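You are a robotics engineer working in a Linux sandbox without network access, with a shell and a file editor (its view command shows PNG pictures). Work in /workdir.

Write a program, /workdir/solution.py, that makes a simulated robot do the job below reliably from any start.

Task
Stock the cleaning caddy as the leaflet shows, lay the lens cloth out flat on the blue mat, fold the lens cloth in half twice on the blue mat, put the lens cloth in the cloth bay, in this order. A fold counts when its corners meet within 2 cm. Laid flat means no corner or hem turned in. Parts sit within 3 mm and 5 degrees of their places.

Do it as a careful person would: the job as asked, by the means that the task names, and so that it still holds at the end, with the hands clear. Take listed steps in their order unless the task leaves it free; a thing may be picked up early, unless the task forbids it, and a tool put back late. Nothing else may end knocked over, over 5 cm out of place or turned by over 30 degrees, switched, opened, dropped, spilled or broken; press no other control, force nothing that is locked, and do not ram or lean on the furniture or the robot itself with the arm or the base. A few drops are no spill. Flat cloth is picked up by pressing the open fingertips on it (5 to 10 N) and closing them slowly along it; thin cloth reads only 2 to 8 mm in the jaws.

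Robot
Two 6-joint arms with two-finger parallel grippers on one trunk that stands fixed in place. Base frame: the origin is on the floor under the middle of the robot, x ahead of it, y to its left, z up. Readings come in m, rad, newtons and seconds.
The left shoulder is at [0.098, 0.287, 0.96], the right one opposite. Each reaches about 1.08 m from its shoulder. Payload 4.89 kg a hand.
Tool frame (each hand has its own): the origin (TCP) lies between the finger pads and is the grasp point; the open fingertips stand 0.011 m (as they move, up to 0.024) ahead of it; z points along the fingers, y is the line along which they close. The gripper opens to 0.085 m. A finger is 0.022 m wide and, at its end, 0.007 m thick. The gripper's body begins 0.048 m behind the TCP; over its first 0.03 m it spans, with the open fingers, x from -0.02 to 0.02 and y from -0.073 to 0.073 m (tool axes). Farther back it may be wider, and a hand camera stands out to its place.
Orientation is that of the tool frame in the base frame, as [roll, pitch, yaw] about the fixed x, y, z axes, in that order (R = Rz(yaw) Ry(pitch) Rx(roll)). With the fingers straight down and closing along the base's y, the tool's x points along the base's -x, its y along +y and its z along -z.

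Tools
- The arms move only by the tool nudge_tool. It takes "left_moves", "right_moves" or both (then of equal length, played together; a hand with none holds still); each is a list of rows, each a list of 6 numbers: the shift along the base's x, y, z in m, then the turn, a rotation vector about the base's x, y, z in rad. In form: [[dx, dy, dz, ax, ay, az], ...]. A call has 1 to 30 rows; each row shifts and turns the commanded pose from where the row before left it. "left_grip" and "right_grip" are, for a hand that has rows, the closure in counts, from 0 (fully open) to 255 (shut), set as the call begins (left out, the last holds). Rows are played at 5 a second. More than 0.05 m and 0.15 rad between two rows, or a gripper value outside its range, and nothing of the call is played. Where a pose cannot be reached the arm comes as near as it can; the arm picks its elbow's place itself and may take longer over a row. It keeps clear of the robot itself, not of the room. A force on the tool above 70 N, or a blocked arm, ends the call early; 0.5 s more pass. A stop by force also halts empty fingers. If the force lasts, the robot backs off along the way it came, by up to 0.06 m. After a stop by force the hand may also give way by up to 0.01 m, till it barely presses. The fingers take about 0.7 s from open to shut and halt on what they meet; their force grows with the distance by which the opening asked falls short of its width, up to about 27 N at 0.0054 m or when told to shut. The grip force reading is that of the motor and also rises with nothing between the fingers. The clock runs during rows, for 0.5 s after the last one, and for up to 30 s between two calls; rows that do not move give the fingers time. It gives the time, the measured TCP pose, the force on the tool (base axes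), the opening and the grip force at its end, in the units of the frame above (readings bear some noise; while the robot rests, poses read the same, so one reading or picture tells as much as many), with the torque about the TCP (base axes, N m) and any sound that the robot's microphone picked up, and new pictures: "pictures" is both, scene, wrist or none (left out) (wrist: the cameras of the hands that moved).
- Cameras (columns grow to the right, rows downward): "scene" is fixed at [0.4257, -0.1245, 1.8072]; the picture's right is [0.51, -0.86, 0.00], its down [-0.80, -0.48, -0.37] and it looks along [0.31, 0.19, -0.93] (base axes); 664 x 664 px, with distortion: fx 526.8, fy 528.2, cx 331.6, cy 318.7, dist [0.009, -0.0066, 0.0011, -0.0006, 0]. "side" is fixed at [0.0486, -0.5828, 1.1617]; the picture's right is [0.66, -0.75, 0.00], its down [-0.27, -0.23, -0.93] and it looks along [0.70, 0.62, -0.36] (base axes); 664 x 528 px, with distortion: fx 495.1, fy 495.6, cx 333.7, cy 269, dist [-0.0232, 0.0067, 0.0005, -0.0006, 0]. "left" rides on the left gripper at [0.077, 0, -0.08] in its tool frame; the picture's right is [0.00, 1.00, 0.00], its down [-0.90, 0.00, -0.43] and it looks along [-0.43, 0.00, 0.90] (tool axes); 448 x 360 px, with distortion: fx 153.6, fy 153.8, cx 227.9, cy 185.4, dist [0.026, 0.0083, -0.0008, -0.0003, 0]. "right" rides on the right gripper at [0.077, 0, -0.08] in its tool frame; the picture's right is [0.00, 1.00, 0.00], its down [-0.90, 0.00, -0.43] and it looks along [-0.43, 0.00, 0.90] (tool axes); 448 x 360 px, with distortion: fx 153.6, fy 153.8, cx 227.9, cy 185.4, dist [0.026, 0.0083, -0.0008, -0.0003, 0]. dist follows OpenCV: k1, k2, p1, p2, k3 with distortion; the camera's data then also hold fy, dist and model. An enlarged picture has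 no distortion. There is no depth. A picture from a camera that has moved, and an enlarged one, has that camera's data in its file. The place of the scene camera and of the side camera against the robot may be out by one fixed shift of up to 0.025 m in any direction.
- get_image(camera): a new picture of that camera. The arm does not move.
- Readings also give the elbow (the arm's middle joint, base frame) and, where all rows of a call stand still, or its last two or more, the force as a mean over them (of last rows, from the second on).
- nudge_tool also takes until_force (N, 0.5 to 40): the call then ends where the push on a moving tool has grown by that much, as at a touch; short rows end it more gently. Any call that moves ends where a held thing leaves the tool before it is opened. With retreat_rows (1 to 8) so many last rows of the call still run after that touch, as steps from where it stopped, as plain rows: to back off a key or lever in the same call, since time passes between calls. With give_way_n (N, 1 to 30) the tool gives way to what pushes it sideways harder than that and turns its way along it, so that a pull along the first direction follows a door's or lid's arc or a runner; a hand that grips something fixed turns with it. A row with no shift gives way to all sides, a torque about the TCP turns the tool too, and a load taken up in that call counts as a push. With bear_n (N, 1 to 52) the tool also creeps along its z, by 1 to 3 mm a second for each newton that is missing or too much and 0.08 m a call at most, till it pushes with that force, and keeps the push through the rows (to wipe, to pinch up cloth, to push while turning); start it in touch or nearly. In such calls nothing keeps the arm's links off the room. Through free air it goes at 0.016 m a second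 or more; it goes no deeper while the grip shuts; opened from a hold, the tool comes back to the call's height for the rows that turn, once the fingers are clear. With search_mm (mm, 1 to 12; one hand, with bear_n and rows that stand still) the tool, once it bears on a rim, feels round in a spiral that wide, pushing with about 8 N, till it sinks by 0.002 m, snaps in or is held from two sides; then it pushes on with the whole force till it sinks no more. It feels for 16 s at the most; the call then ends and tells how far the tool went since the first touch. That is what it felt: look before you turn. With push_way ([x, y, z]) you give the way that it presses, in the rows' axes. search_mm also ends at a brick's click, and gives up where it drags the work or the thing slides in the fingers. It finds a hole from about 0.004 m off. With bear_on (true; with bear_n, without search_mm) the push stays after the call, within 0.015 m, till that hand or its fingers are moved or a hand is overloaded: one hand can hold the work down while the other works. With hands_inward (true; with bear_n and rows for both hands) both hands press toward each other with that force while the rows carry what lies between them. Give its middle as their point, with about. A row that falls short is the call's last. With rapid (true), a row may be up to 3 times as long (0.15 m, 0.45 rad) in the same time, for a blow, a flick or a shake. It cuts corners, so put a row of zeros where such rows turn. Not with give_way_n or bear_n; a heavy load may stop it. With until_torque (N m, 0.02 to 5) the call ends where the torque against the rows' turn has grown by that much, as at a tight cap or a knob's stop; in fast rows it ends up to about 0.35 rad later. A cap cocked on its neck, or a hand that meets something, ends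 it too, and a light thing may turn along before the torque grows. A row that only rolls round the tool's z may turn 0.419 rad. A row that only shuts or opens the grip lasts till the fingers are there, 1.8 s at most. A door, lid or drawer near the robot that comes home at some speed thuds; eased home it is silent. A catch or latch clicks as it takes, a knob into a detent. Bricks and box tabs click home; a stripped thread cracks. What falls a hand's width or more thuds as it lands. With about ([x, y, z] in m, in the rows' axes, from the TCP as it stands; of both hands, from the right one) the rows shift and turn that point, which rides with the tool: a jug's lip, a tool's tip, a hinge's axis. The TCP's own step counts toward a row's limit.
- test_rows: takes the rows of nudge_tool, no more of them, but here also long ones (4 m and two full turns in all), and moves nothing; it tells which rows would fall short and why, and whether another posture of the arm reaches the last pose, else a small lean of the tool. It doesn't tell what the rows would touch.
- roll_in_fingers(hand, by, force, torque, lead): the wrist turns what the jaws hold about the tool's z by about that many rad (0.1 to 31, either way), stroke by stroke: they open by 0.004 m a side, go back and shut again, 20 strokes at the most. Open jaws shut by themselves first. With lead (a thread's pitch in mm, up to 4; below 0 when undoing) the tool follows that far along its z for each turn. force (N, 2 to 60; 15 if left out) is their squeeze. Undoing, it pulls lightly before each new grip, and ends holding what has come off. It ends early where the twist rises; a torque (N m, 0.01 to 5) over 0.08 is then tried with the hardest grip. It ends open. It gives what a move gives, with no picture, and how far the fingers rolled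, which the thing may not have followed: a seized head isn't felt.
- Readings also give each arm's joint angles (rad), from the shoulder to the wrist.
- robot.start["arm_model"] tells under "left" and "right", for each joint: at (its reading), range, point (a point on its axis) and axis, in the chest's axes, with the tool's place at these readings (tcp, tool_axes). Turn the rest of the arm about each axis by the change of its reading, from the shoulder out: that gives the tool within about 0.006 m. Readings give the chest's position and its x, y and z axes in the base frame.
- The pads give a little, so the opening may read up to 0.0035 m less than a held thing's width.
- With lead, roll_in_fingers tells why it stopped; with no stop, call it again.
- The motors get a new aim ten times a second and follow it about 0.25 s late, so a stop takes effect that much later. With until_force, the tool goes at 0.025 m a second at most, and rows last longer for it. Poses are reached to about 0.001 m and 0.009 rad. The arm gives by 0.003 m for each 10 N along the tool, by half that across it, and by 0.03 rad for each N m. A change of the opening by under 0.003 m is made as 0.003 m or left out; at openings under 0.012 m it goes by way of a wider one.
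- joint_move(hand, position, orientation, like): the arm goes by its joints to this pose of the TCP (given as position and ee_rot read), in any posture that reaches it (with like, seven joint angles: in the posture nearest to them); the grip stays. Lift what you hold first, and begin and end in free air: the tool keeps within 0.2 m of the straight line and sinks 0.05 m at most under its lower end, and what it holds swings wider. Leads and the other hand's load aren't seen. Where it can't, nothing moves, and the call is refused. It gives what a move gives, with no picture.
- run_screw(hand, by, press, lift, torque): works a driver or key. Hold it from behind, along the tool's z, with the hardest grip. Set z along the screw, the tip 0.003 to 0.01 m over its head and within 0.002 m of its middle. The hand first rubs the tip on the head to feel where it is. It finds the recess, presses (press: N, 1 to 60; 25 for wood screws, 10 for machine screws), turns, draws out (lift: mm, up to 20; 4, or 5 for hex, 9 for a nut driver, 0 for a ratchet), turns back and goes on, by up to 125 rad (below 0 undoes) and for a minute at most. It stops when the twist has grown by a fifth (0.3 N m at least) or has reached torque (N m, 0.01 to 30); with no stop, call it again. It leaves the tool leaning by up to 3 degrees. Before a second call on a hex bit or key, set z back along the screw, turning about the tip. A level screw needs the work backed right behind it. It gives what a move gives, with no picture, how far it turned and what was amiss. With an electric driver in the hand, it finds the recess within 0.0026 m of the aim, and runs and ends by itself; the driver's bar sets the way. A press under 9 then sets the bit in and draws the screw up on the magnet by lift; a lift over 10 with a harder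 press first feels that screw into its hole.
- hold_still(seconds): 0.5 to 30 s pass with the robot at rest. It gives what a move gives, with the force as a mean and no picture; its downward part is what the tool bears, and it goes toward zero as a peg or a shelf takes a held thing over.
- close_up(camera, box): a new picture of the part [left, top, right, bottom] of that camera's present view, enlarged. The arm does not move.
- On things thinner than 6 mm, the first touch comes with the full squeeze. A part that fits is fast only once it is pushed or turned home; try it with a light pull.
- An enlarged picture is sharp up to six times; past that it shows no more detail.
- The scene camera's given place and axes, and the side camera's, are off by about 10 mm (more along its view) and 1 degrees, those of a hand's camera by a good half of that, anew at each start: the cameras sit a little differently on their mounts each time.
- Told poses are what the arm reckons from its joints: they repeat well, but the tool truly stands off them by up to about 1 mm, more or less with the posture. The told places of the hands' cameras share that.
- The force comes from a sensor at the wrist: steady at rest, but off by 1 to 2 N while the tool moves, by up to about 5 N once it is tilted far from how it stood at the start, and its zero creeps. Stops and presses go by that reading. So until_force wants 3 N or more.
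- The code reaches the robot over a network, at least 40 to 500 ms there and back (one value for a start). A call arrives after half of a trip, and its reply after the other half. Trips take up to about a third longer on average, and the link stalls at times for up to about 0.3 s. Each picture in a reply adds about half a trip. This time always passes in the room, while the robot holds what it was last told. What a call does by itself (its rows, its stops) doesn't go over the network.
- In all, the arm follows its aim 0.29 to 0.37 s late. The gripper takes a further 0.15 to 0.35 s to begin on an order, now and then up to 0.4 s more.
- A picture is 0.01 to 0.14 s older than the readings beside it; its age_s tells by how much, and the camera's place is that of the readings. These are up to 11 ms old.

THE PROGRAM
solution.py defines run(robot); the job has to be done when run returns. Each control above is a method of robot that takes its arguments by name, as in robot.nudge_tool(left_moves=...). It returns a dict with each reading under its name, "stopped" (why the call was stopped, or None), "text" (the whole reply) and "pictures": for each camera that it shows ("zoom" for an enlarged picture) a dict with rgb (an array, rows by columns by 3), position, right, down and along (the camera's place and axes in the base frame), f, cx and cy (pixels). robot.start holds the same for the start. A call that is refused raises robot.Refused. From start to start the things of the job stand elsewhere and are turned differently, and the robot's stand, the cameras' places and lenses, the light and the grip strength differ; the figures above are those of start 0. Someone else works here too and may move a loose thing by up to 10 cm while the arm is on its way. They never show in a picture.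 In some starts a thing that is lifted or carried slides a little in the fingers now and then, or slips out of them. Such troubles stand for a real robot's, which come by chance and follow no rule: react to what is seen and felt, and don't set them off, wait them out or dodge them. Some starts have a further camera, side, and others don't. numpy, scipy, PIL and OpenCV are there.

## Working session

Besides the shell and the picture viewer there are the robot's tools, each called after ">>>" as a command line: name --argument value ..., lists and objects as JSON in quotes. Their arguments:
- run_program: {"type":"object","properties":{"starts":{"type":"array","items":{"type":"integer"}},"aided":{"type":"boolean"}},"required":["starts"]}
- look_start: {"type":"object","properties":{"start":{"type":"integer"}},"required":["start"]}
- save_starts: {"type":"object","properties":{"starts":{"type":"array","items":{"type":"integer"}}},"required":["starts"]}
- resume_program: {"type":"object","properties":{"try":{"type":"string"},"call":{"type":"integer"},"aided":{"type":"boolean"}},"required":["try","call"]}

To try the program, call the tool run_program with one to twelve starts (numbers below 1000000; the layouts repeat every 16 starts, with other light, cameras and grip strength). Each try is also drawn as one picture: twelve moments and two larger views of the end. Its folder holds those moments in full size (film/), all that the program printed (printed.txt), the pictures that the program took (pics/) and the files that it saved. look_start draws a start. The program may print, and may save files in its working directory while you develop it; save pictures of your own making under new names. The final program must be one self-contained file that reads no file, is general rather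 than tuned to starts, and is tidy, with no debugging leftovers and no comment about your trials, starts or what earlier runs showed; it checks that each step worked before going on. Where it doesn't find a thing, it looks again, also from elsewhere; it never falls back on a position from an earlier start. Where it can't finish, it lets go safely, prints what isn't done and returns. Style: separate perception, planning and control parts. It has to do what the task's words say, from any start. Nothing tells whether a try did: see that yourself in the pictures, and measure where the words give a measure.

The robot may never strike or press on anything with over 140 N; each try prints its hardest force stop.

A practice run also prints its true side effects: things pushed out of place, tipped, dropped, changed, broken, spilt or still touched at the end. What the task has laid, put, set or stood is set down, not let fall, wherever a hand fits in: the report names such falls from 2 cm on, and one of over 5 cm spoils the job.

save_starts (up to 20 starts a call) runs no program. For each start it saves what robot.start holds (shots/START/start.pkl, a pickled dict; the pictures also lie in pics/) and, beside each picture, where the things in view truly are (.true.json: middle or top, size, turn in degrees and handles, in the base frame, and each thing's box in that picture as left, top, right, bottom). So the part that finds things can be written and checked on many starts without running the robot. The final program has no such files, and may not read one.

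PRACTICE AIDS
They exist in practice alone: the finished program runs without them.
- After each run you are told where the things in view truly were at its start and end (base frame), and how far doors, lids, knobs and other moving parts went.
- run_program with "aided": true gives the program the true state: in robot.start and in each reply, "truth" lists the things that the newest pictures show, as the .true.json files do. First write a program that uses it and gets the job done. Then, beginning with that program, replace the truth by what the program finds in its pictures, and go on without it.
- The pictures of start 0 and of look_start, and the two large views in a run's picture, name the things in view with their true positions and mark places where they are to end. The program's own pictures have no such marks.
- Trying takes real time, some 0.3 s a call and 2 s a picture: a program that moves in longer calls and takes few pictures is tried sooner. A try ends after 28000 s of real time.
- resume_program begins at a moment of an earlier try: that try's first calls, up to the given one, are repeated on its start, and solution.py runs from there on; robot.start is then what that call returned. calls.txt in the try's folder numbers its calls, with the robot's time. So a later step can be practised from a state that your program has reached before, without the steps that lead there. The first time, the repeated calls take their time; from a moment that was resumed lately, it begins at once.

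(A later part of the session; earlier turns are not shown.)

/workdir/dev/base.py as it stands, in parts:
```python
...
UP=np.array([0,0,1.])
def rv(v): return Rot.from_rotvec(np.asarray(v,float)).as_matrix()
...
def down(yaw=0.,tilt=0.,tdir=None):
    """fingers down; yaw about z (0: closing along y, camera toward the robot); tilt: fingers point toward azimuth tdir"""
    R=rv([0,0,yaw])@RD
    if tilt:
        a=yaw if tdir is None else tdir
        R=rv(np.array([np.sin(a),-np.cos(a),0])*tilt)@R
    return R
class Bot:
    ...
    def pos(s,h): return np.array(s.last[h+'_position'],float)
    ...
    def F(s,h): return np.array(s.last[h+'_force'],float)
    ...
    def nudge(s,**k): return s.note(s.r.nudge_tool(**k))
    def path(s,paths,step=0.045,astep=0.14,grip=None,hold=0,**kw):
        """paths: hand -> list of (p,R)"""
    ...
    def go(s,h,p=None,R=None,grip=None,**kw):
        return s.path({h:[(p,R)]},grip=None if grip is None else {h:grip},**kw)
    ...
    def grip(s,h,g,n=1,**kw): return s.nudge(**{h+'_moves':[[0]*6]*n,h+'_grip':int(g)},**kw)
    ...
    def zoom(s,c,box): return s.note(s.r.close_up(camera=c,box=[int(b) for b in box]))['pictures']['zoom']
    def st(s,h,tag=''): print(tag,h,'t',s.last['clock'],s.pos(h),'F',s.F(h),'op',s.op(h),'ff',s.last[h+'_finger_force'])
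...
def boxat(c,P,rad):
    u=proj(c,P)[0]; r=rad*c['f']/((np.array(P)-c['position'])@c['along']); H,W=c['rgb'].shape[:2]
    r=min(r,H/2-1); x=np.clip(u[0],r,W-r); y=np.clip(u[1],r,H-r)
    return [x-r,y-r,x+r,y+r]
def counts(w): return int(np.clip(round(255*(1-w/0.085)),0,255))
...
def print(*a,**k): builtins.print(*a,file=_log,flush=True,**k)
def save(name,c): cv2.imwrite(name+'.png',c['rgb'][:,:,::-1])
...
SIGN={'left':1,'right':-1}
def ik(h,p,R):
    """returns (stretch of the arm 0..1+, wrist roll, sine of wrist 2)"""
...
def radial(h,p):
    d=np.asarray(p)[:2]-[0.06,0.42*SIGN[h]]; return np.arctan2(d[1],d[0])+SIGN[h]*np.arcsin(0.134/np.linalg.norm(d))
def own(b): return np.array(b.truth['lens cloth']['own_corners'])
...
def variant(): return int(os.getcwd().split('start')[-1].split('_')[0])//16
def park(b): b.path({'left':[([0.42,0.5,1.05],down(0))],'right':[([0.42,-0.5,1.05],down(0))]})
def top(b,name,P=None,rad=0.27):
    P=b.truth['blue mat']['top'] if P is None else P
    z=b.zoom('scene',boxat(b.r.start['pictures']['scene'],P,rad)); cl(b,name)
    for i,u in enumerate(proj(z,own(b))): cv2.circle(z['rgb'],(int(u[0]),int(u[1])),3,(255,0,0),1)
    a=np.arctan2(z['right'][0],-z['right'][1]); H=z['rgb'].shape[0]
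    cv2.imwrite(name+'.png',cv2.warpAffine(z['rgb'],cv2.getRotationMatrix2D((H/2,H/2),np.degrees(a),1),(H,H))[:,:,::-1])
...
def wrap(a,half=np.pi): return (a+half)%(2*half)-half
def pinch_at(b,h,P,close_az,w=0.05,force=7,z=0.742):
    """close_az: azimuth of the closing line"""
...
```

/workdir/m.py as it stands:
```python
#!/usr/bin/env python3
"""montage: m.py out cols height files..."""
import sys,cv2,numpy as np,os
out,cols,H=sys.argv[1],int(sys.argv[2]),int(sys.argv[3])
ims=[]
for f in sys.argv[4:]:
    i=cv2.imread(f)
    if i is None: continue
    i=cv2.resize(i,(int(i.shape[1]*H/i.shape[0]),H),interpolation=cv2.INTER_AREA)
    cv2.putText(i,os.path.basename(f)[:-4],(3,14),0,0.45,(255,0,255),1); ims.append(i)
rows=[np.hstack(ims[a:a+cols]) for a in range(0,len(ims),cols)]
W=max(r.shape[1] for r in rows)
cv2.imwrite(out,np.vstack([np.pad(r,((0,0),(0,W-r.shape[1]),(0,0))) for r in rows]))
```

```bash
cd /workdir && python3 -c "
import json,numpy as np
for s in range(16):
    d=json.load(open(f'shots/{s}/pics/000_scene.true.json'))['things']
    t={x['name']:x for x in d}
    c=t['cleaning caddy']; m=t['blue mat']
    print(s,'mat',m.get('top')[:2],'caddy',c.get('centre')[:2],c.get('yaw'),'cloth',t['lens cloth']['centre'][:2], 'side' if __import__('os').path.exists(f'shots/{s}/pics/000_side.png') else '')
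    print('    ',{k.replace('lens ','')[:5]:[float(a) for a in np.round(v['centre'][:2],2)] for k,v in t.items() if k in('lens cleaner bottle','rinse bottle','air blower','swab tube','lens brush','loupe','lens tissue pack')})
"; ls v | head -80; ls runs/008_start16/pics | tail -20
```

```text
0 mat [0.818, -0.025] caddy [0.836, -0.302] -15.0 cloth [0.885, 0.273] side
     {'clean': [0.79, 0.25], 'rinse': [0.76, 0.35], 'air b': [0.71, 0.22], 'swab ': [0.66, 0.36], 'brush': [0.68, 0.55], 'loupe': [0.78, 0.51], 'tissu': [0.76, 0.44]}
1 mat [0.818, -0.125] caddy [0.748, -0.5] 2.0 cloth [0.906, 0.209] side
     {'clean': [0.8, 0.13], 'rinse': [0.76, 0.29], 'air b': [0.74, 0.41], 'swab ': [0.84, 0.36], 'brush': [0.69, 0.3], 'loupe': [0.66, 0.24], 'tissu': [0.66, 0.16]}
2 mat [0.868, -0.075] caddy [0.825, -0.462] 7.0 cloth [0.956, 0.259] side
     {'clean': [0.74, 0.23], 'rinse': [0.7, 0.13], 'air b': [0.88, 0.42], 'swab ': [0.68, 0.19], 'brush': [0.91, 0.49], 'loupe': [0.72, 0.39], 'tissu': [0.82, 0.27]}
3 mat [0.868, -0.125] caddy [0.934, -0.315] 166.0 cloth [0.969, 0.25] side
     {'clean': [0.83, 0.14], 'rinse': [0.69, 0.27], 'air b': [0.76, 0.27], 'swab ': [0.79, 0.38], 'brush': [0.68, 0.15], 'loupe': [0.7, 0.4], 'tissu': [0.75, 0.14]}
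4 mat [0.818, -0.075] caddy [0.833, -0.379] -70.0 cloth [0.906, 0.259] side
     {'clean': [0.8, 0.17], 'rinse': [0.69, 0.27], 'air b': [0.82, 0.43], 'swab ': [0.66, 0.44], 'brush': [0.66, 0.17], 'loupe': [0.73, 0.43], 'tissu': [0.77, 0.24]}
5 mat [0.818, -0.075] caddy [0.792, -0.235] 150.0 cloth [0.906, 0.259] side
     {'clean': [0.79, 0.21], 'rinse': [0.67, 0.15], 'air b': [0.7, 0.36], 'swab ': [0.72, 0.24], 'brush': [0.62, 0.25], 'loupe': [0.84, 0.48], 'tissu': [0.78, 0.37]}
6 mat [0.818, 0.025] caddy [0.843, -0.274] -172.0 cloth [0.907, 0.359] side
     {'clean': [0.77, 0.5], 'rinse': [0.64, 0.4], 'air b': [0.74, 0.4], 'swab ': [0.64, 0.33], 'brush': [0.65, 0.46], 'loupe': [0.7, 0.26], 'tissu': [0.63, 0.25]}
7 mat [0.868, -0.125] caddy [0.915, -0.357] 169.0 cloth [0.956, 0.209] side
     {'clean': [0.71, 0.21], 'rinse': [0.84, 0.27], 'air b': [0.77, 0.35], 'swab ': [0.78, 0.2], 'brush': [0.66, 0.0], 'loupe': [0.76, 0.42], 'tissu': [0.78, 0.12]}
8 mat [0.818, -0.075] caddy [0.825, -0.312] 54.0 cloth [0.906, 0.259] side
     {'clean': [0.69, 0.45], 'rinse': [0.7, 0.13], 'air b': [0.87, 0.4], 'swab ': [0.78, 0.2], 'brush': [0.68, 0.18], 'loupe': [0.78, 0.48], 'tissu': [0.65, 0.29]}
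9 mat [0.818, -0.075] caddy [0.832, -0.338] 79.0 cloth [0.958, 0.311] side
     {'clean': [0.71, 0.15], 'rinse': [0.66, 0.18], 'air b': [0.7, 0.38], 'swab ': [0.8, 0.31], 'brush': [0.73, 0.28], 'loupe': [0.65, 0.26], 'tissu': [0.79, 0.18]}
10 mat [0.818, -0.025] caddy [0.829, -0.33] -132.0 cloth [0.887, 0.283] side
     {'clean': [0.66, 0.29], 'rinse': [0.75, 0.4], 'air b': [0.8, 0.5], 'swab ': [0.63, 0.37], 'brush': [0.76, 0.21], 'loupe': [0.74, 0.32], 'tissu': [0.66, 0.44]}
11 mat [0.868, -0.075] caddy [0.821, -0.416] -20.0 cloth [0.956, 0.259] side
     {'clean': [0.8, 0.16], 'rinse': [0.82, 0.29], 'air b': [0.85, 0.44], 'swab ': [0.76, 0.23], 'brush': [0.7, 0.15], 'loupe': [0.76, 0.44], 'tissu': [0.75, 0.31]}
12 mat [0.818, 0.025] caddy [0.827, -0.33] 19.0 cloth [0.907, 0.359] side
     {'clean': [0.74, 0.27], 'rinse': [0.64, 0.27], 'air b': [0.67, 0.44], 'swab ': [0.62, 0.34], 'brush': [0.7, 0.37], 'loupe': [0.68, 0.56], 'tissu': [0.75, 0.35]}
13 mat [0.818, -0.075] caddy [0.843, -0.288] -151.0 cloth [0.887, 0.239] side
     {'clean': [0.68, 0.26], 'rinse': [0.66, 0.2], 'air b': [0.86, 0.46], 'swab ': [0.78, 0.26], 'brush': [0.82, 0.16], 'loupe': [0.72, 0.41], 'tissu': [0.74, 0.17]}
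14 mat [0.818, -0.075] caddy [0.79, -0.414] 96.0 cloth [0.906, 0.259] side
     {'clean': [0.71, 0.15], 'rinse': [0.64, 0.15], 'air b': [0.8, 0.21], 'swab ': [0.65, 0.39], 'brush': [0.78, 0.45], 'loupe': [0.76, 0.37], 'tissu': [0.68, 0.22]}
15 mat [0.868, -0.125] caddy [0.797, -0.316] 174.0 cloth [0.956, 0.209] side
     {'clean': [0.73, 0.12], 'rinse': [0.7, 0.24], 'air b': [0.84, 0.42], 'swab ': [0.76, 0.38], 'brush': [0.78, 0.12], 'loupe': [0.79, 0.3], 'tissu': [0.86, 0.11]}
1.png
2.png
3.png
sc0.png
sc1.png
sc2.png
sc3.png
t14.png
t30.png
t46.png
t62.png
t78.png
t94.png
u14.png
u30.png
u46.png
u62.png
007_left.json
007_left.png
007_right.json
007_right.png
008_left.json
008_left.png
008_right.json
008_right.png
010_left.json
010_left.png
010_right.json
010_right.png
011_left.json
011_left.png
011_right.json
011_right.png
013_zoom.json
013_zoom.png
014_zoom.json
014_zoom.png
```

```bash
cd /workdir && python3 -c "
import pickle,cv2,numpy as np
D=pickle.load(open('runs/008_start16/data.pkl','rb'))
ims=[D['z_items']['rgb'],D['z_caddy']['rgb']]
a=np.hstack(ims)
b=np.hstack([cv2.resize(D['near_left'][2]['rgb'],(664,534)),cv2.resize(D['near_right'][2]['rgb'],(664,534))])
cv2.imwrite('v/a.png',np.vstack([a,b])[:,:,::-1])
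"
```

```text
(no output)
```

View /workdir/v/a.png

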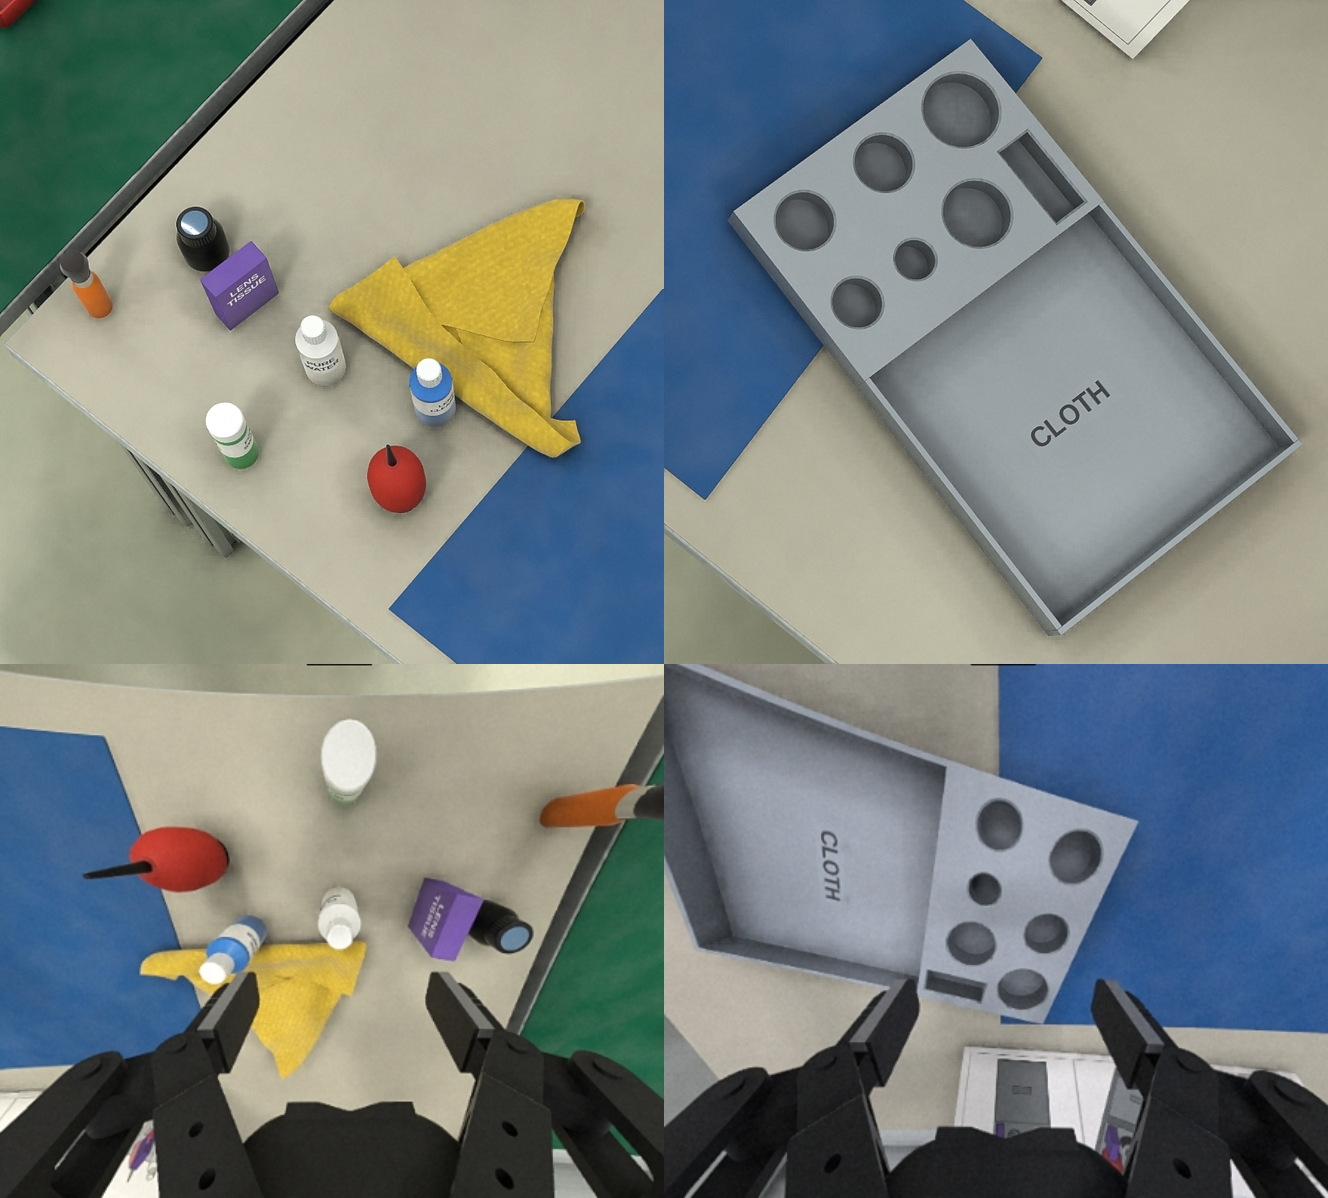

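```bash
cd /workdir && cat dev/e8.py; ls runs/010_start46 runs/011_start46; cat runs/010_start46/log.txt | cut -c1-220; tail -3 runs/010_start46/calls.txt; cat runs/011_start46/log.txt | cut -c1-200; head -3 runs/011_start46/calls.txt; head -c 600 runs/011_start46/printed.txt
```

```text
def run(robot):
    b=Bot(robot); v=variant(); c=-0.075
    A,B=own(b)[:2]; P=A+np.array([-0.707,-0.707,0])*0.011
    b.path({'right':[([0.6,-0.2,1.0],None)],'left':[([P[0],P[1],0.92],down(0.785))]},grip={'left':counts(0.055)})
    b.go('left',[P[0],P[1],0.772],step=0.03)
    for w in (0.035,0.015,0): b.grip('left',counts(w))
    b.st('left')
    yr=pinch_at(b,'right',B+[[-0.015,-0.005,0],[-0.02,0.005,0]][v%2],np.pi/2+0.7,w=[0.05,0.06][v%2],z=0.74)
    liftlay(b,{'left':0.785-np.pi*0,'right':yr},0.25,c)
    park(b); top(b,'top1')
    # second round: the far corners
    C=own(b); far=C[np.argsort(-C[:,0])[:2]]; far=far[np.argsort(-far[:,1])]; M=C.mean(0); ys={}
    for h,p in zip(('left','right'),far):
        d=(M-p)/np.linalg.norm(M-p)
        ys[h]=pinch_at(b,h,p+d*[0.02,0.03,0.04][v//2%3],0,w=[0.03,0.04,0.05][v//2%3])
    liftlay(b,ys,0.24,c)
    park(b); top(b,'top2')
runs/010_start46:
calls.txt
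film
film.png
log.txt
pics
printed.txt
solution.py
top1.png
top2.png

runs/011_start46:
a.png
b.png
c.png
calls.txt
d.png
e.png
f.png
film
film.png
g.png
log.txt
pics
printed.txt
solution.py
 left t 19.1 [0.887  0.3432 0.7731] F [0.2 0.1 0.2] op 0.0025 ff 36.6
stopped: stopped in row 5 (right hand): the force on the tool changed by as much as was asked; the commanded pose now lies on the row's line, as far along as the tool got
pinched tilt 0.36 right t 26.9 [0.8664 0.1254 0.7707] F [-1.6  2.2  6.8] op 0.0025 ff 36.6
lifted cloth [[0.855, 0.044, 1.095], [0.865, -0.183, 1.076], [0.865, -0.199, 0.811], [0.801, 0.035, 0.832]] {'centre': [0.831, -0.091, 0.963], 'top_z': 1.096, 'lies_open': 0.13}
 left t 32.9 [0.848  0.0407 1.1016] F [  0.9 -22.2  -0.3] op 0.0029 ff 36.9
 right t 32.9 [ 0.8485 -0.1911  1.1013] F [-0.6 22.8  0.4] op 0.0025 ff 37.1
top1 cloth [[0.67, 0.036, 0.752], [0.69, -0.2, 0.766], [0.912, -0.215, 0.743], [0.888, 0.03, 0.743]] {'centre': [0.756, -0.098, 0.746], 'top_z': 0.773, 'lies_open': 0.8}
stopped: stopped in row 6 (left hand): the force on the tool changed by as much as was asked; the commanded pose now lies on the row's line, as far along as the tool got
pinched tilt 0.03 left t 59.4 [0.8693 0.0086 0.7668] F [0.8 2.  7.2] op 0.0025 ff 36.7
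stopped: stopped in row 5 (right hand): the force on the tool changed by as much as was asked; the commanded pose now lies on the row's line, as far along as the tool got
pinched tilt 0.00 right t 70.2 [ 0.8914 -0.1932  0.7681] F [-0.4  0.1  7. ] op 0.0025 ff 36.4
lifted cloth [[0.823, 0.102, 0.834], [0.83, -0.188, 0.808], [0.852, -0.218, 1.075], [0.863, 0.045, 1.068]] {'centre': [0.839, -0.064, 0.965], 'top_z': 1.09, 'lies_open': 0.16}
 left t 75.0 [0.8493 0.0435 1.1003] F [ 0.7 -1.3 -0.6] op 0.0025 ff 36.9
 right t 75.0 [ 0.8497 -0.1956  1.0997] F [-0.1  1.1 -0.2] op 0.0025 ff 37.0
top2 cloth [[0.876, 0.121, 0.742], [0.927, -0.169, 0.745], [0.649, -0.218, 0.756], [0.672, 0.065, 0.745]] {'centre': [0.758, -0.054, 0.744], 'top_z': 0.758, 'lies_open': 0.88}
28 86.2 s nudge_tool
29 89.9 s nudge_tool
30 90.5 s close_up
a w 0.016 z 0.7680 F 9.7 t 1.4 2.5 op 0.0 ff 29.1 lifted op 0.0 29.6 top 0.758
b w 0.022 z 0.7678 F 7.8 t 1.4 2.3 op 0.0 ff 30.1 lifted op 0.0 30.1 top 0.758
c w 0.028 z 0.7675 F 7.6 t 1.5 6.0 op 0.0011 ff 1.4 again: 0.0011 1.5 t 1.3 254: 0.0011 0.9 t 3.7 lifted op 0.0004 0.1 top 0.758
d w 0.022 z 0.7678 F 4.1 t 1.4 2.4 op 0.0 ff 29.8 lifted op 0.0 29.6 top 0.758
e w 0.022 z 0.7682 F 6.9 t 1.4 2.5 op 0.0 ff 29.7 lifted op 0.0 29.3 top 0.758
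 cloth [[0.876, 0.121, 0.742], [0.927, -0.166, 0.744], [0.655, -0.215, 0.756], [0.673, 0.065, 0.745]] {'centre': [0.759, -0.053, 0.744], 'top_z': 0.758, 'lies_open': 0.86}
f w 0.03 z 0.7680 F 5.8 t 1.5 6.1 op 0.0011 ff 2.2 again: 0.0011 1.9 t 1.3 254: 0.0011 2.2 t 3.8 lifted op 0.0007 0.1 top 0.758
 cloth [[0.876, 0.121, 0.742], [0.929, -0.162, 0.744], [0.655, -0.215, 0.756], [0.673, 0.065, 0.745]] {'centre': [0.759, -0.053, 0.744], 'top_z': 0.758, 'lies_open': 0.86}
g w 0.03 z 0.7679 F 7.1 t 1.4 6.1 op 0.0014 ff 0.2 again: 0.0014 0.1 t 1.1 254: 0.0014 0.0 t 3.6 lifted op 0.0 29.4 top 0.758
 cloth [[0.876, 0.121, 0.742], [0.929, -0.156, 0.744], [0.655, -0.215, 0.756], [0.673, 0.065, 0.745]] {'centre': [0.759, -0.053, 0.744], 'top_z': 0.758, 'lies_open': 0.86}
1 2.6 s nudge_tool
2 4.7 s nudge_tool
3 10.7 s nudge_tool
```

```bash
cd /workdir && python3 m.py v/a.png 2 600 runs/010_start46/top1.png runs/010_start46/top2.png && python3 -c "
import pickle,cv2,numpy as np
ims=[]
for s in (16,19,22,29):
    D=pickle.load(open(f'runs/008_start{s}/data.pkl','rb'))
    z=D['z_cloth']; a=np.arctan2(z['right'][0],-z['right'][1]); H=664
    ims.append(cv2.warpAffine(z['rgb'],cv2.getRotationMatrix2D((H/2,H/2),np.degrees(a),1),(H,H)))
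cv2.imwrite('v/b.png',np.vstack([np.hstack(ims[:2]),np.hstack(ims[2:])])[:,:,::-1])
"
```

```text
(no output)
```

View /workdir/v/a.png

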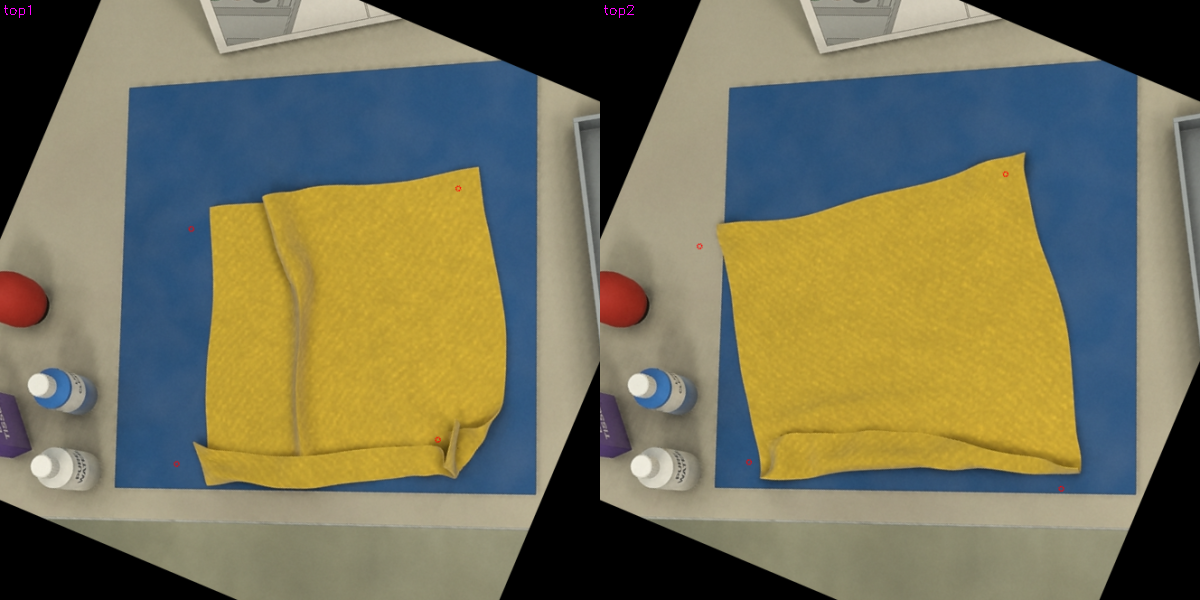

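View /workdir/v/b.png

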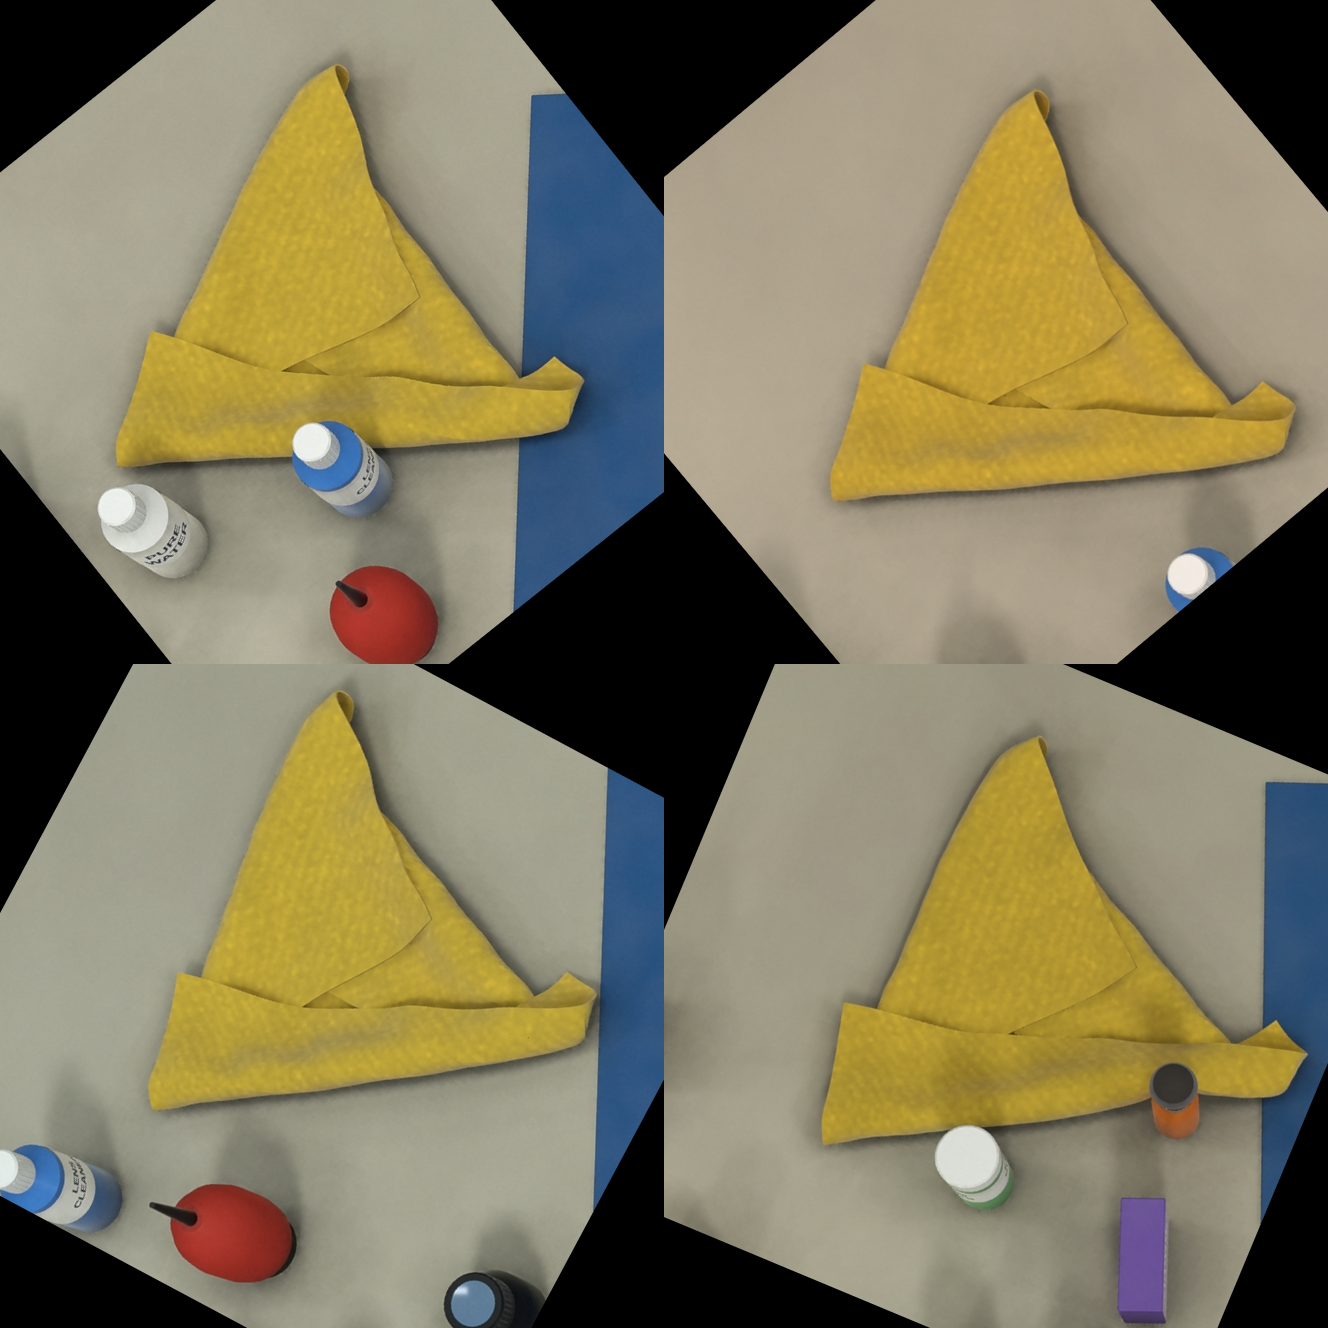

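```bash
cd /workdir && cat >> dev/base.py <<'EOF'
TIP=0.023
def unit(v): v=np.asarray(v,float); return v/np.linalg.norm(v)
def az(v): return np.arctan2(v[1],v[0])
def tp(h,tip,yaw,t0=0.0,lim=0.975):
    """pose with the shut fingertips at tip"""
    tip=np.asarray(tip,float)
    for t in np.arange(t0,1.5,0.02):
        R=down(yaw,t,radial(h,tip)); p=tip-TIP*R[:,2]
        if ik(h,p,R)[0]<lim: break
    return p,R
def tip(b,h): return b.pos(h)+TIP*b.R(h)[:,2]
def yawfor(h,P,close_az): return radial(h,P)+wrap(close_az-np.pi/2-radial(h,P),np.pi/2)
def both(b,rows=1,**k): return b.nudge(left_moves=[[0]*6]*rows,right_moves=[[0]*6]*rows,**k)
def ff(b,h): return b.last[h+'_finger_force']
def pinch2(b,G,w,force=7,z=0.743):
    """G: hand -> (xy, yaw)"""
    b.path({h:[tp(h,[*P[:2],z+0.08],y),tp(h,[*P[:2],z+0.008],y)] for h,(P,y) in G.items()},grip={h:counts(w) for h in G})
    k={h+'_moves':[[0]*6]*2 for h in G}
    b.nudge(**k,bear_n=force,push_way=[0,0,-1])
    b.nudge(**k,bear_n=force,push_way=[0,0,-1],**{h+'_grip':255 for h in G})
    for h in G: b.st(h,'pinched')
def taut(b,most=0.30,F=4):
    d=tip(b,'left')-tip(b,'right'); u=unit(d); n=int(min(30,(most-np.linalg.norm(d))/0.003))
    if n>0: b.nudge(left_moves=[[*(u*0.0015),0,0,0]]*n,right_moves=[[*(-u*0.0015),0,0,0]]*n,until_force=F)
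    s=np.linalg.norm(tip(b,'left')-tip(b,'right')); print('taut',s,b.F('left'),b.F('right')); return s
def carry(b,yaws,sep,c,xz,**k):
    return b.path({h:[tp(h,[x,c+SIGN[h]*sep/2,z],yaws[h]) for x,z in xz] for h in SIGN},**k)
def side(b,name,P=None,rad=0.25):
    if 'side' in b.r.start['pictures']:
        P=(tip(b,'left')+tip(b,'right'))/2 if P is None else P
        save(name,b.zoom('side',boxat(b.r.start['pictures']['side'],P,rad)))
def round1(b,M,v=0):
    c=M[1]
    A,B=own(b)[:2]; P=A+np.array([-0.707,-0.707,0])*0.011
    b.path({'right':[([0.6,-0.2,1.0],None)],'left':[([P[0],P[1],0.92],down(0.785))]},grip={'left':counts(0.055)})
    b.go('left',[P[0],P[1],0.772],step=0.03)
    for w in (0.035,0.015,0): b.grip('left',counts(w))
    b.st('left')
    yr=pinch_at(b,'right',B+[-0.015,-0.005,0],np.pi/2+0.7,w=0.05,z=0.74); yaws={'left':0.785,'right':yr}
    b.path({h:[tp(h,tip(b,h)+[0,0,0.15],yaws[h])] for h in SIGN},step=0.03)
    carry(b,yaws,0.20,c,[(0.78,1.08),(M[0]-0.28,1.08)],step=0.035); sep=taut(b)-0.006
    side(b,'s1'); xe=M[0]+0.13
    carry(b,yaws,sep,c,[(M[0]-0.28,0.86),(M[0]-0.15,0.80),(xe,0.765),(xe,0.75)],step=0.03)
    both(b,2,left_grip=counts(0.04),right_grip=counts(0.04))
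    b.path({h:[tp(h,tip(b,h)+[0.01,0,0.1],yaws[h])] for h in SIGN})
EOF
cat > dev/e10.py <<'EOF'
def run(robot):
    b=Bot(robot); v=variant(); M=np.array(b.truth['blue mat']['top']); c=M[1]
    round1(b,M); park(b); top(b,'top1')
    style,w,press=[('par',.045,1),('par',.045,0),('perp',.045,1),('perp',.045,0),('diag',.04,1),('tip',.045,1),('par',.036,1),('par',.055,1)][v%8]
    C=own(b); near=C[np.argsort(C[:,0])[:2]]; near=near[np.argsort(-near[:,1])]; G={}; out={}
    e0=unit((near[1]-near[0])*[1,1,0]); n=np.cross(UP,e0)
    for h,p in zip(('left','right'),near):
        e=e0*SIGN[h]; d=unit(e+n); a=w/2+0.010
        P,cz,o={'par':(p+n*a+e*0.012,az(n),-n),'perp':(p+e*a+n*0.010,az(e),-e),'diag':(p+d*0.034,az(d)+np.pi/2,-d),'tip':(p+d*(a+0.008),az(d),-d)}[style]
        y=yawfor(h,P,cz)
        if style=='par': y=-SIGN[h]*np.pi/2+wrap(y-np.pi/2,np.pi/2)
        G[h]=(P,y); out[h]=o
    pinch2(b,G,w); turn=wrap(az(tip(b,'left')-tip(b,'right'))-np.pi/2); yaws={h:G[h][1]-turn for h in G}
    sep=np.linalg.norm(tip(b,'left')-tip(b,'right'))-0.004
    carry(b,yaws,sep,c,[(0.70,0.82),(0.85,1.08)],step=0.035); sep=taut(b)-0.006; side(b,'s2')
    xe=M[0]-0.13; x0=M[0]+0.17
    carry(b,yaws,sep,c,[(x0,1.06),(x0-0.03,1.01),(xe+0.08,0.79),(xe,0.755),(xe,0.747)],step=0.03); side(b,'s3',rad=0.2)
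    if press:
        both(b,2,bear_n=4); both(b,2,bear_n=4,left_grip=counts(w),right_grip=counts(w))
        b.nudge(**{h+'_moves':[[*(rv([0,0,-turn])@out[h]*w/2/4),0,0,0]]*4 for h in SIGN},bear_n=3)
    else: both(b,2,left_grip=counts(w),right_grip=counts(w))
    b.path({h:[tp(h,tip(b,h)+[0,0,0.1],yaws[h])] for h in SIGN})
    park(b); top(b,'top2')
EOF
cat dev/base.py dev/e10.py > solution.py
```

```text
(no output)
```

>>> run_program --starts '[14,30,46,62,78,94,110,126]' --aided true

```text
start 14: the program ran to its end; ended at 78 s after 31 calls; force stops 0; side effects: none; picture: runs/012_start14/film.png
truly, at the start (base frame, m): cleaning caddy middle [0.79, -0.414, 0.755], turned 96.0 degrees; lens cleaner bottle middle [0.714, 0.153, 0.786], turned -45.0 degrees; rinse bottle middle [0.643, 0.147, 0.786], turned -80.0 degrees; air blower middle [0.799, 0.206, 0.801], turned -88.0 degrees; swab tube middle [0.646, 0.393, 0.782], turned -19.0 degrees; lens brush middle [0.775, 0.454, 0.787], turned 88.0 degrees; loupe middle [0.757, 0.372, 0.767], turned 134.0 degrees; lens tissue pack middle [0.684, 0.22, 0.776], turned -158.0 degrees; lens cloth middle [0.906, 0.259, 0.747], its own corners [[0.894, 0.351, 0.756], [0.889, 0.133, 0.741], [0.914, 0.297, 0.744], [0.916, 0.204, 0.757]], 35% lying open; blue mat top [0.818, -0.075, 0.742], turned -90.0 degrees; cloth bay top [0.855, -0.406, 0.744], turned 96.0 degrees
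truly, at the end (base frame, m): cleaning caddy middle [0.79, -0.414, 0.755], turned 96.0 degrees; lens cleaner bottle middle [0.714, 0.153, 0.786], turned -45.0 degrees; rinse bottle middle [0.643, 0.147, 0.786], turned -80.0 degrees; air blower middle [0.799, 0.206, 0.801], turned -88.0 degrees; swab tube middle [0.646, 0.393, 0.782], turned -19.0 degrees; lens brush middle [0.775, 0.454, 0.787], turned 88.0 degrees; loupe middle [0.757, 0.372, 0.767], turned 134.0 degrees; lens tissue pack middle [0.684, 0.22, 0.776], turned -158.0 degrees; lens cloth middle [0.824, -0.201, 0.754], its own corners [[0.904, -0.153, 0.743], [0.939, -0.271, 0.744], [0.675, -0.275, 0.742], [0.868, -0.202, 0.743]], 41% lying open; blue mat top [0.818, -0.075, 0.742], turned -90.0 degrees; cloth bay top [0.855, -0.406, 0.744], turned 96.0 degrees

start 30: the program ran to its end; ended at 74 s after 29 calls; force stops 0; side effects: none; picture: runs/012_start30/film.png
truly, at the start (base frame, m): cleaning caddy middle [0.79, -0.413, 0.755], turned 96.0 degrees; lens cleaner bottle middle [0.713, 0.153, 0.786], turned -45.0 degrees; rinse bottle middle [0.643, 0.147, 0.786], turned -80.0 degrees; air blower middle [0.799, 0.206, 0.801], turned -88.0 degrees; swab tube middle [0.646, 0.393, 0.782], turned -19.0 degrees; lens brush middle [0.775, 0.454, 0.787], turned 88.0 degrees; loupe middle [0.757, 0.372, 0.767], turned 134.0 degrees; lens tissue pack middle [0.684, 0.22, 0.776], turned -158.0 degrees; lens cloth middle [0.906, 0.26, 0.747], its own corners [[0.894, 0.352, 0.756], [0.889, 0.134, 0.741], [0.914, 0.298, 0.744], [0.916, 0.205, 0.757]], 35% lying open; blue mat top [0.818, -0.075, 0.742], turned -90.0 degrees; cloth bay top [0.855, -0.406, 0.744], turned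 96.0 degrees
truly, at the end (base frame, m): cleaning caddy middle [0.79, -0.413, 0.755], turned 96.0 degrees; lens cleaner bottle middle [0.713, 0.153, 0.786], turned -45.0 degrees; rinse bottle middle [0.643, 0.147, 0.786], turned -80.0 degrees; air blower middle [0.799, 0.206, 0.801], turned -88.0 degrees; swab tube middle [0.646, 0.393, 0.782], turned -19.0 degrees; lens brush middle [0.775, 0.454, 0.787], turned 88.0 degrees; loupe middle [0.757, 0.372, 0.767], turned 134.0 degrees; lens tissue pack middle [0.684, 0.22, 0.776], turned -158.0 degrees; lens cloth middle [0.818, -0.094, 0.747], its own corners [[0.959, 0.035, 0.764], [0.972, -0.175, 0.743], [0.69, -0.156, 0.743], [0.678, 0.042, 0.743]], 74% lying open; blue mat top [0.818, -0.075, 0.742], turned -90.0 degrees; cloth bay top [0.855, -0.406, 0.744], turned 96.0 degrees

start 46: the program ran to its end; ended at 90 s after 31 calls; force stops 0; side effects: none; picture: runs/012_start46/film.png
truly, at the start (base frame, m): cleaning caddy middle [0.79, -0.414, 0.755], turned 96.0 degrees; lens cleaner bottle middle [0.714, 0.153, 0.786], turned -45.0 degrees; rinse bottle middle [0.643, 0.147, 0.786], turned -80.0 degrees; air blower middle [0.799, 0.206, 0.801], turned -88.0 degrees; swab tube middle [0.646, 0.393, 0.782], turned -19.0 degrees; lens brush middle [0.775, 0.454, 0.787], turned 88.0 degrees; loupe middle [0.757, 0.372, 0.767], turned 134.0 degrees; lens tissue pack middle [0.684, 0.22, 0.776], turned -158.0 degrees; lens cloth middle [0.906, 0.259, 0.747], its own corners [[0.894, 0.351, 0.756], [0.889, 0.133, 0.741], [0.914, 0.297, 0.744], [0.916, 0.204, 0.757]], 35% lying open; blue mat top [0.818, -0.075, 0.742], turned -90.0 degrees; cloth bay top [0.855, -0.406,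 0.744], turned 96.0 degrees
truly, at the end (base frame, m): cleaning caddy middle [0.79, -0.414, 0.755], turned 96.0 degrees; lens cleaner bottle middle [0.714, 0.153, 0.786], turned -45.0 degrees; rinse bottle middle [0.643, 0.147, 0.786], turned -80.0 degrees; air blower middle [0.799, 0.206, 0.801], turned -88.0 degrees; swab tube middle [0.646, 0.393, 0.782], turned -19.0 degrees; lens brush middle [0.775, 0.454, 0.787], turned 88.0 degrees; loupe middle [0.757, 0.372, 0.767], turned 134.0 degrees; lens tissue pack middle [0.684, 0.22, 0.776], turned -158.0 degrees; lens cloth middle [0.816, -0.109, 0.747], its own corners [[0.949, 0.039, 0.763], [0.968, -0.176, 0.747], [0.689, -0.181, 0.743], [0.668, 0.009, 0.743]], 75% lying open; blue mat top [0.818, -0.075, 0.742], turned -90.0 degrees; cloth bay top [0.855, -0.406, 0.744], turned 96.0 degrees

start 62: the program ran to its end; ended at 77 s after 29 calls; force stops 0; side effects: none; picture: runs/012_start62/film.png
truly, at the start (base frame, m): cleaning caddy middle [0.79, -0.413, 0.755], turned 96.0 degrees; lens cleaner bottle middle [0.713, 0.153, 0.786], turned -45.0 degrees; rinse bottle middle [0.643, 0.147, 0.786], turned -80.0 degrees; air blower middle [0.799, 0.206, 0.801], turned -88.0 degrees; swab tube middle [0.646, 0.393, 0.782], turned -19.0 degrees; lens brush middle [0.775, 0.454, 0.787], turned 88.0 degrees; loupe middle [0.757, 0.372, 0.767], turned 134.0 degrees; lens tissue pack middle [0.684, 0.22, 0.776], turned -158.0 degrees; lens cloth middle [0.906, 0.26, 0.747], its own corners [[0.894, 0.352, 0.756], [0.889, 0.134, 0.741], [0.914, 0.298, 0.744], [0.916, 0.205, 0.757]], 35% lying open; blue mat top [0.818, -0.075, 0.742], turned -90.0 degrees; cloth bay top [0.855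, -0.406, 0.744], turned 96.0 degrees
truly, at the end (base frame, m): cleaning caddy middle [0.79, -0.413, 0.755], turned 96.0 degrees; lens cleaner bottle middle [0.713, 0.153, 0.786], turned -45.0 degrees; rinse bottle middle [0.643, 0.147, 0.786], turned -80.0 degrees; air blower middle [0.799, 0.206, 0.801], turned -88.0 degrees; swab tube middle [0.646, 0.393, 0.782], turned -19.0 degrees; lens brush middle [0.775, 0.454, 0.787], turned 88.0 degrees; loupe middle [0.757, 0.372, 0.767], turned 134.0 degrees; lens tissue pack middle [0.684, 0.22, 0.776], turned -158.0 degrees; lens cloth middle [0.82, -0.098, 0.746], its own corners [[0.969, 0.042, 0.754], [0.971, -0.18, 0.749], [0.694, -0.153, 0.743], [0.672, 0.03, 0.743]], 76% lying open; blue mat top [0.818, -0.075, 0.742], turned -90.0 degrees; cloth bay top [0.855, -0.406, 0.744], turned 96.0 degrees

start 78: the program ran to its end; ended at 79 s after 31 calls; force stops 0; side effects: none; picture: runs/012_start78/film.png
truly, at the start (base frame, m): cleaning caddy middle [0.79, -0.414, 0.755], turned 96.0 degrees; lens cleaner bottle middle [0.714, 0.153, 0.786], turned -45.0 degrees; rinse bottle middle [0.643, 0.147, 0.786], turned -80.0 degrees; air blower middle [0.799, 0.206, 0.801], turned -88.0 degrees; swab tube middle [0.646, 0.393, 0.782], turned -19.0 degrees; lens brush middle [0.775, 0.454, 0.787], turned 88.0 degrees; loupe middle [0.757, 0.372, 0.767], turned 134.0 degrees; lens tissue pack middle [0.684, 0.22, 0.776], turned -158.0 degrees; lens cloth middle [0.906, 0.259, 0.747], its own corners [[0.894, 0.351, 0.756], [0.889, 0.133, 0.741], [0.914, 0.297, 0.744], [0.916, 0.204, 0.757]], 35% lying open; blue mat top [0.818, -0.075, 0.742], turned -90.0 degrees; cloth bay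 top [0.855, -0.406, 0.744], turned 96.0 degrees
truly, at the end (base frame, m): cleaning caddy middle [0.79, -0.414, 0.755], turned 96.0 degrees; lens cleaner bottle middle [0.714, 0.153, 0.786], turned -45.0 degrees; rinse bottle middle [0.643, 0.147, 0.786], turned -80.0 degrees; air blower middle [0.799, 0.206, 0.801], turned -88.0 degrees; swab tube middle [0.646, 0.393, 0.782], turned -19.0 degrees; lens brush middle [0.775, 0.454, 0.787], turned 88.0 degrees; loupe middle [0.757, 0.372, 0.767], turned 134.0 degrees; lens tissue pack middle [0.684, 0.22, 0.776], turned -158.0 degrees; lens cloth middle [0.81, -0.185, 0.752], its own corners [[0.956, -0.143, 0.743], [0.944, -0.242, 0.743], [0.769, -0.199, 0.743], [0.819, -0.186, 0.743]], 40% lying open; blue mat top [0.818, -0.075, 0.742], turned -90.0 degrees; cloth bay top [0.855, -0.406, 0.744], turned 96.0 degrees

start 94: the program ran to its end; ended at 82 s after 31 calls; force stops 0; side effects: none; picture: runs/012_start94/film.png
truly, at the start (base frame, m): cleaning caddy middle [0.79, -0.414, 0.755], turned 96.0 degrees; lens cleaner bottle middle [0.714, 0.153, 0.786], turned -45.0 degrees; rinse bottle middle [0.643, 0.147, 0.786], turned -80.0 degrees; air blower middle [0.799, 0.206, 0.801], turned -88.0 degrees; swab tube middle [0.646, 0.393, 0.782], turned -19.0 degrees; lens brush middle [0.775, 0.454, 0.787], turned 88.0 degrees; loupe middle [0.757, 0.372, 0.767], turned 134.0 degrees; lens tissue pack middle [0.684, 0.22, 0.776], turned -158.0 degrees; lens cloth middle [0.906, 0.259, 0.747], its own corners [[0.894, 0.351, 0.756], [0.889, 0.133, 0.741], [0.914, 0.297, 0.744], [0.916, 0.204, 0.757]], 35% lying open; blue mat top [0.818, -0.075, 0.742], turned -90.0 degrees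; cloth bay top [0.855, -0.406, 0.744], turned 96.0 degrees
truly, at the end (base frame, m): cleaning caddy middle [0.79, -0.414, 0.755], turned 96.0 degrees; lens cleaner bottle middle [0.714, 0.153, 0.786], turned -45.0 degrees; rinse bottle middle [0.643, 0.147, 0.786], turned -80.0 degrees; air blower middle [0.799, 0.206, 0.801], turned -88.0 degrees; swab tube middle [0.646, 0.393, 0.782], turned -19.0 degrees; lens brush middle [0.775, 0.454, 0.787], turned 88.0 degrees; loupe middle [0.757, 0.372, 0.767], turned 134.0 degrees; lens tissue pack middle [0.684, 0.22, 0.776], turned -158.0 degrees; lens cloth middle [0.852, 0.016, 0.754], its own corners [[0.887, 0.031, 0.743], [0.974, -0.041, 0.743], [0.921, 0.009, 0.743], [0.681, 0.034, 0.743]], 42% lying open; blue mat top [0.818, -0.075, 0.742], turned -90.0 degrees; cloth bay top [0.855, -0.406, 0.744], turned 96.0 degrees

start 110: the program ran to its end; ended at 83 s after 31 calls; force stops 0; side effects: none; picture: runs/012_start110/film.png
truly, at the start (base frame, m): cleaning caddy middle [0.79, -0.414, 0.755], turned 96.0 degrees; lens cleaner bottle middle [0.714, 0.153, 0.786], turned -45.0 degrees; rinse bottle middle [0.643, 0.147, 0.786], turned -80.0 degrees; air blower middle [0.799, 0.206, 0.801], turned -88.0 degrees; swab tube middle [0.646, 0.393, 0.782], turned -19.0 degrees; lens brush middle [0.775, 0.454, 0.787], turned 88.0 degrees; loupe middle [0.757, 0.372, 0.767], turned 134.0 degrees; lens tissue pack middle [0.684, 0.22, 0.776], turned -158.0 degrees; lens cloth middle [0.906, 0.259, 0.747], its own corners [[0.894, 0.351, 0.756], [0.889, 0.133, 0.741], [0.914, 0.297, 0.744], [0.916, 0.204, 0.757]], 35% lying open; blue mat top [0.818, -0.075, 0.742], turned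 -90.0 degrees; cloth bay top [0.855, -0.406, 0.744], turned 96.0 degrees
truly, at the end (base frame, m): cleaning caddy middle [0.79, -0.414, 0.755], turned 96.0 degrees; lens cleaner bottle middle [0.714, 0.153, 0.786], turned -45.0 degrees; rinse bottle middle [0.643, 0.147, 0.786], turned -80.0 degrees; air blower middle [0.799, 0.206, 0.801], turned -88.0 degrees; swab tube middle [0.646, 0.393, 0.782], turned -19.0 degrees; lens brush middle [0.775, 0.454, 0.787], turned 88.0 degrees; loupe middle [0.757, 0.372, 0.767], turned 134.0 degrees; lens tissue pack middle [0.684, 0.22, 0.776], turned -158.0 degrees; lens cloth middle [0.815, -0.213, 0.751], its own corners [[0.99, -0.199, 0.743], [0.912, -0.282, 0.743], [0.745, -0.244, 0.745], [0.84, -0.108, 0.75]], 42% lying open; blue mat top [0.818, -0.075, 0.742], turned -90.0 degrees; cloth bay top [0.855, -0.406, 0.744], turned 96.0 degrees

start 126: the program ran to its end; ended at 84 s after 31 calls; force stops 0; side effects: none; picture: runs/012_start126/film.png
truly, at the start (base frame, m): cleaning caddy middle [0.79, -0.414, 0.755], turned 96.0 degrees; lens cleaner bottle middle [0.714, 0.153, 0.786], turned -45.0 degrees; rinse bottle middle [0.643, 0.147, 0.786], turned -80.0 degrees; air blower middle [0.799, 0.206, 0.801], turned -88.0 degrees; swab tube middle [0.646, 0.393, 0.782], turned -19.0 degrees; lens brush middle [0.775, 0.454, 0.787], turned 88.0 degrees; loupe middle [0.757, 0.372, 0.767], turned 134.0 degrees; lens tissue pack middle [0.684, 0.22, 0.776], turned -158.0 degrees; lens cloth middle [0.906, 0.259, 0.747], its own corners [[0.894, 0.351, 0.756], [0.889, 0.133, 0.741], [0.914, 0.297, 0.744], [0.916, 0.204, 0.757]], 35% lying open; blue mat top [0.818, -0.075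, 0.742], turned -90.0 degrees; cloth bay top [0.855, -0.406, 0.744], turned 96.0 degrees
truly, at the end (base frame, m): cleaning caddy middle [0.79, -0.414, 0.755], turned 96.0 degrees; lens cleaner bottle middle [0.714, 0.153, 0.786], turned -45.0 degrees; rinse bottle middle [0.643, 0.147, 0.786], turned -80.0 degrees; air blower middle [0.799, 0.206, 0.801], turned -88.0 degrees; swab tube middle [0.646, 0.393, 0.782], turned -19.0 degrees; lens brush middle [0.775, 0.454, 0.787], turned 88.0 degrees; loupe middle [0.757, 0.372, 0.767], turned 134.0 degrees; lens tissue pack middle [0.684, 0.22, 0.776], turned -158.0 degrees; lens cloth middle [0.815, -0.098, 0.745], its own corners [[0.966, 0.04, 0.75], [0.976, -0.176, 0.746], [0.678, -0.162, 0.743], [0.677, 0.042, 0.743]], 81% lying open; blue mat top [0.818, -0.075, 0.742], turned -90.0 degrees; cloth bay top [0.855, -0.406, 0.744], turned 96.0 degrees
```

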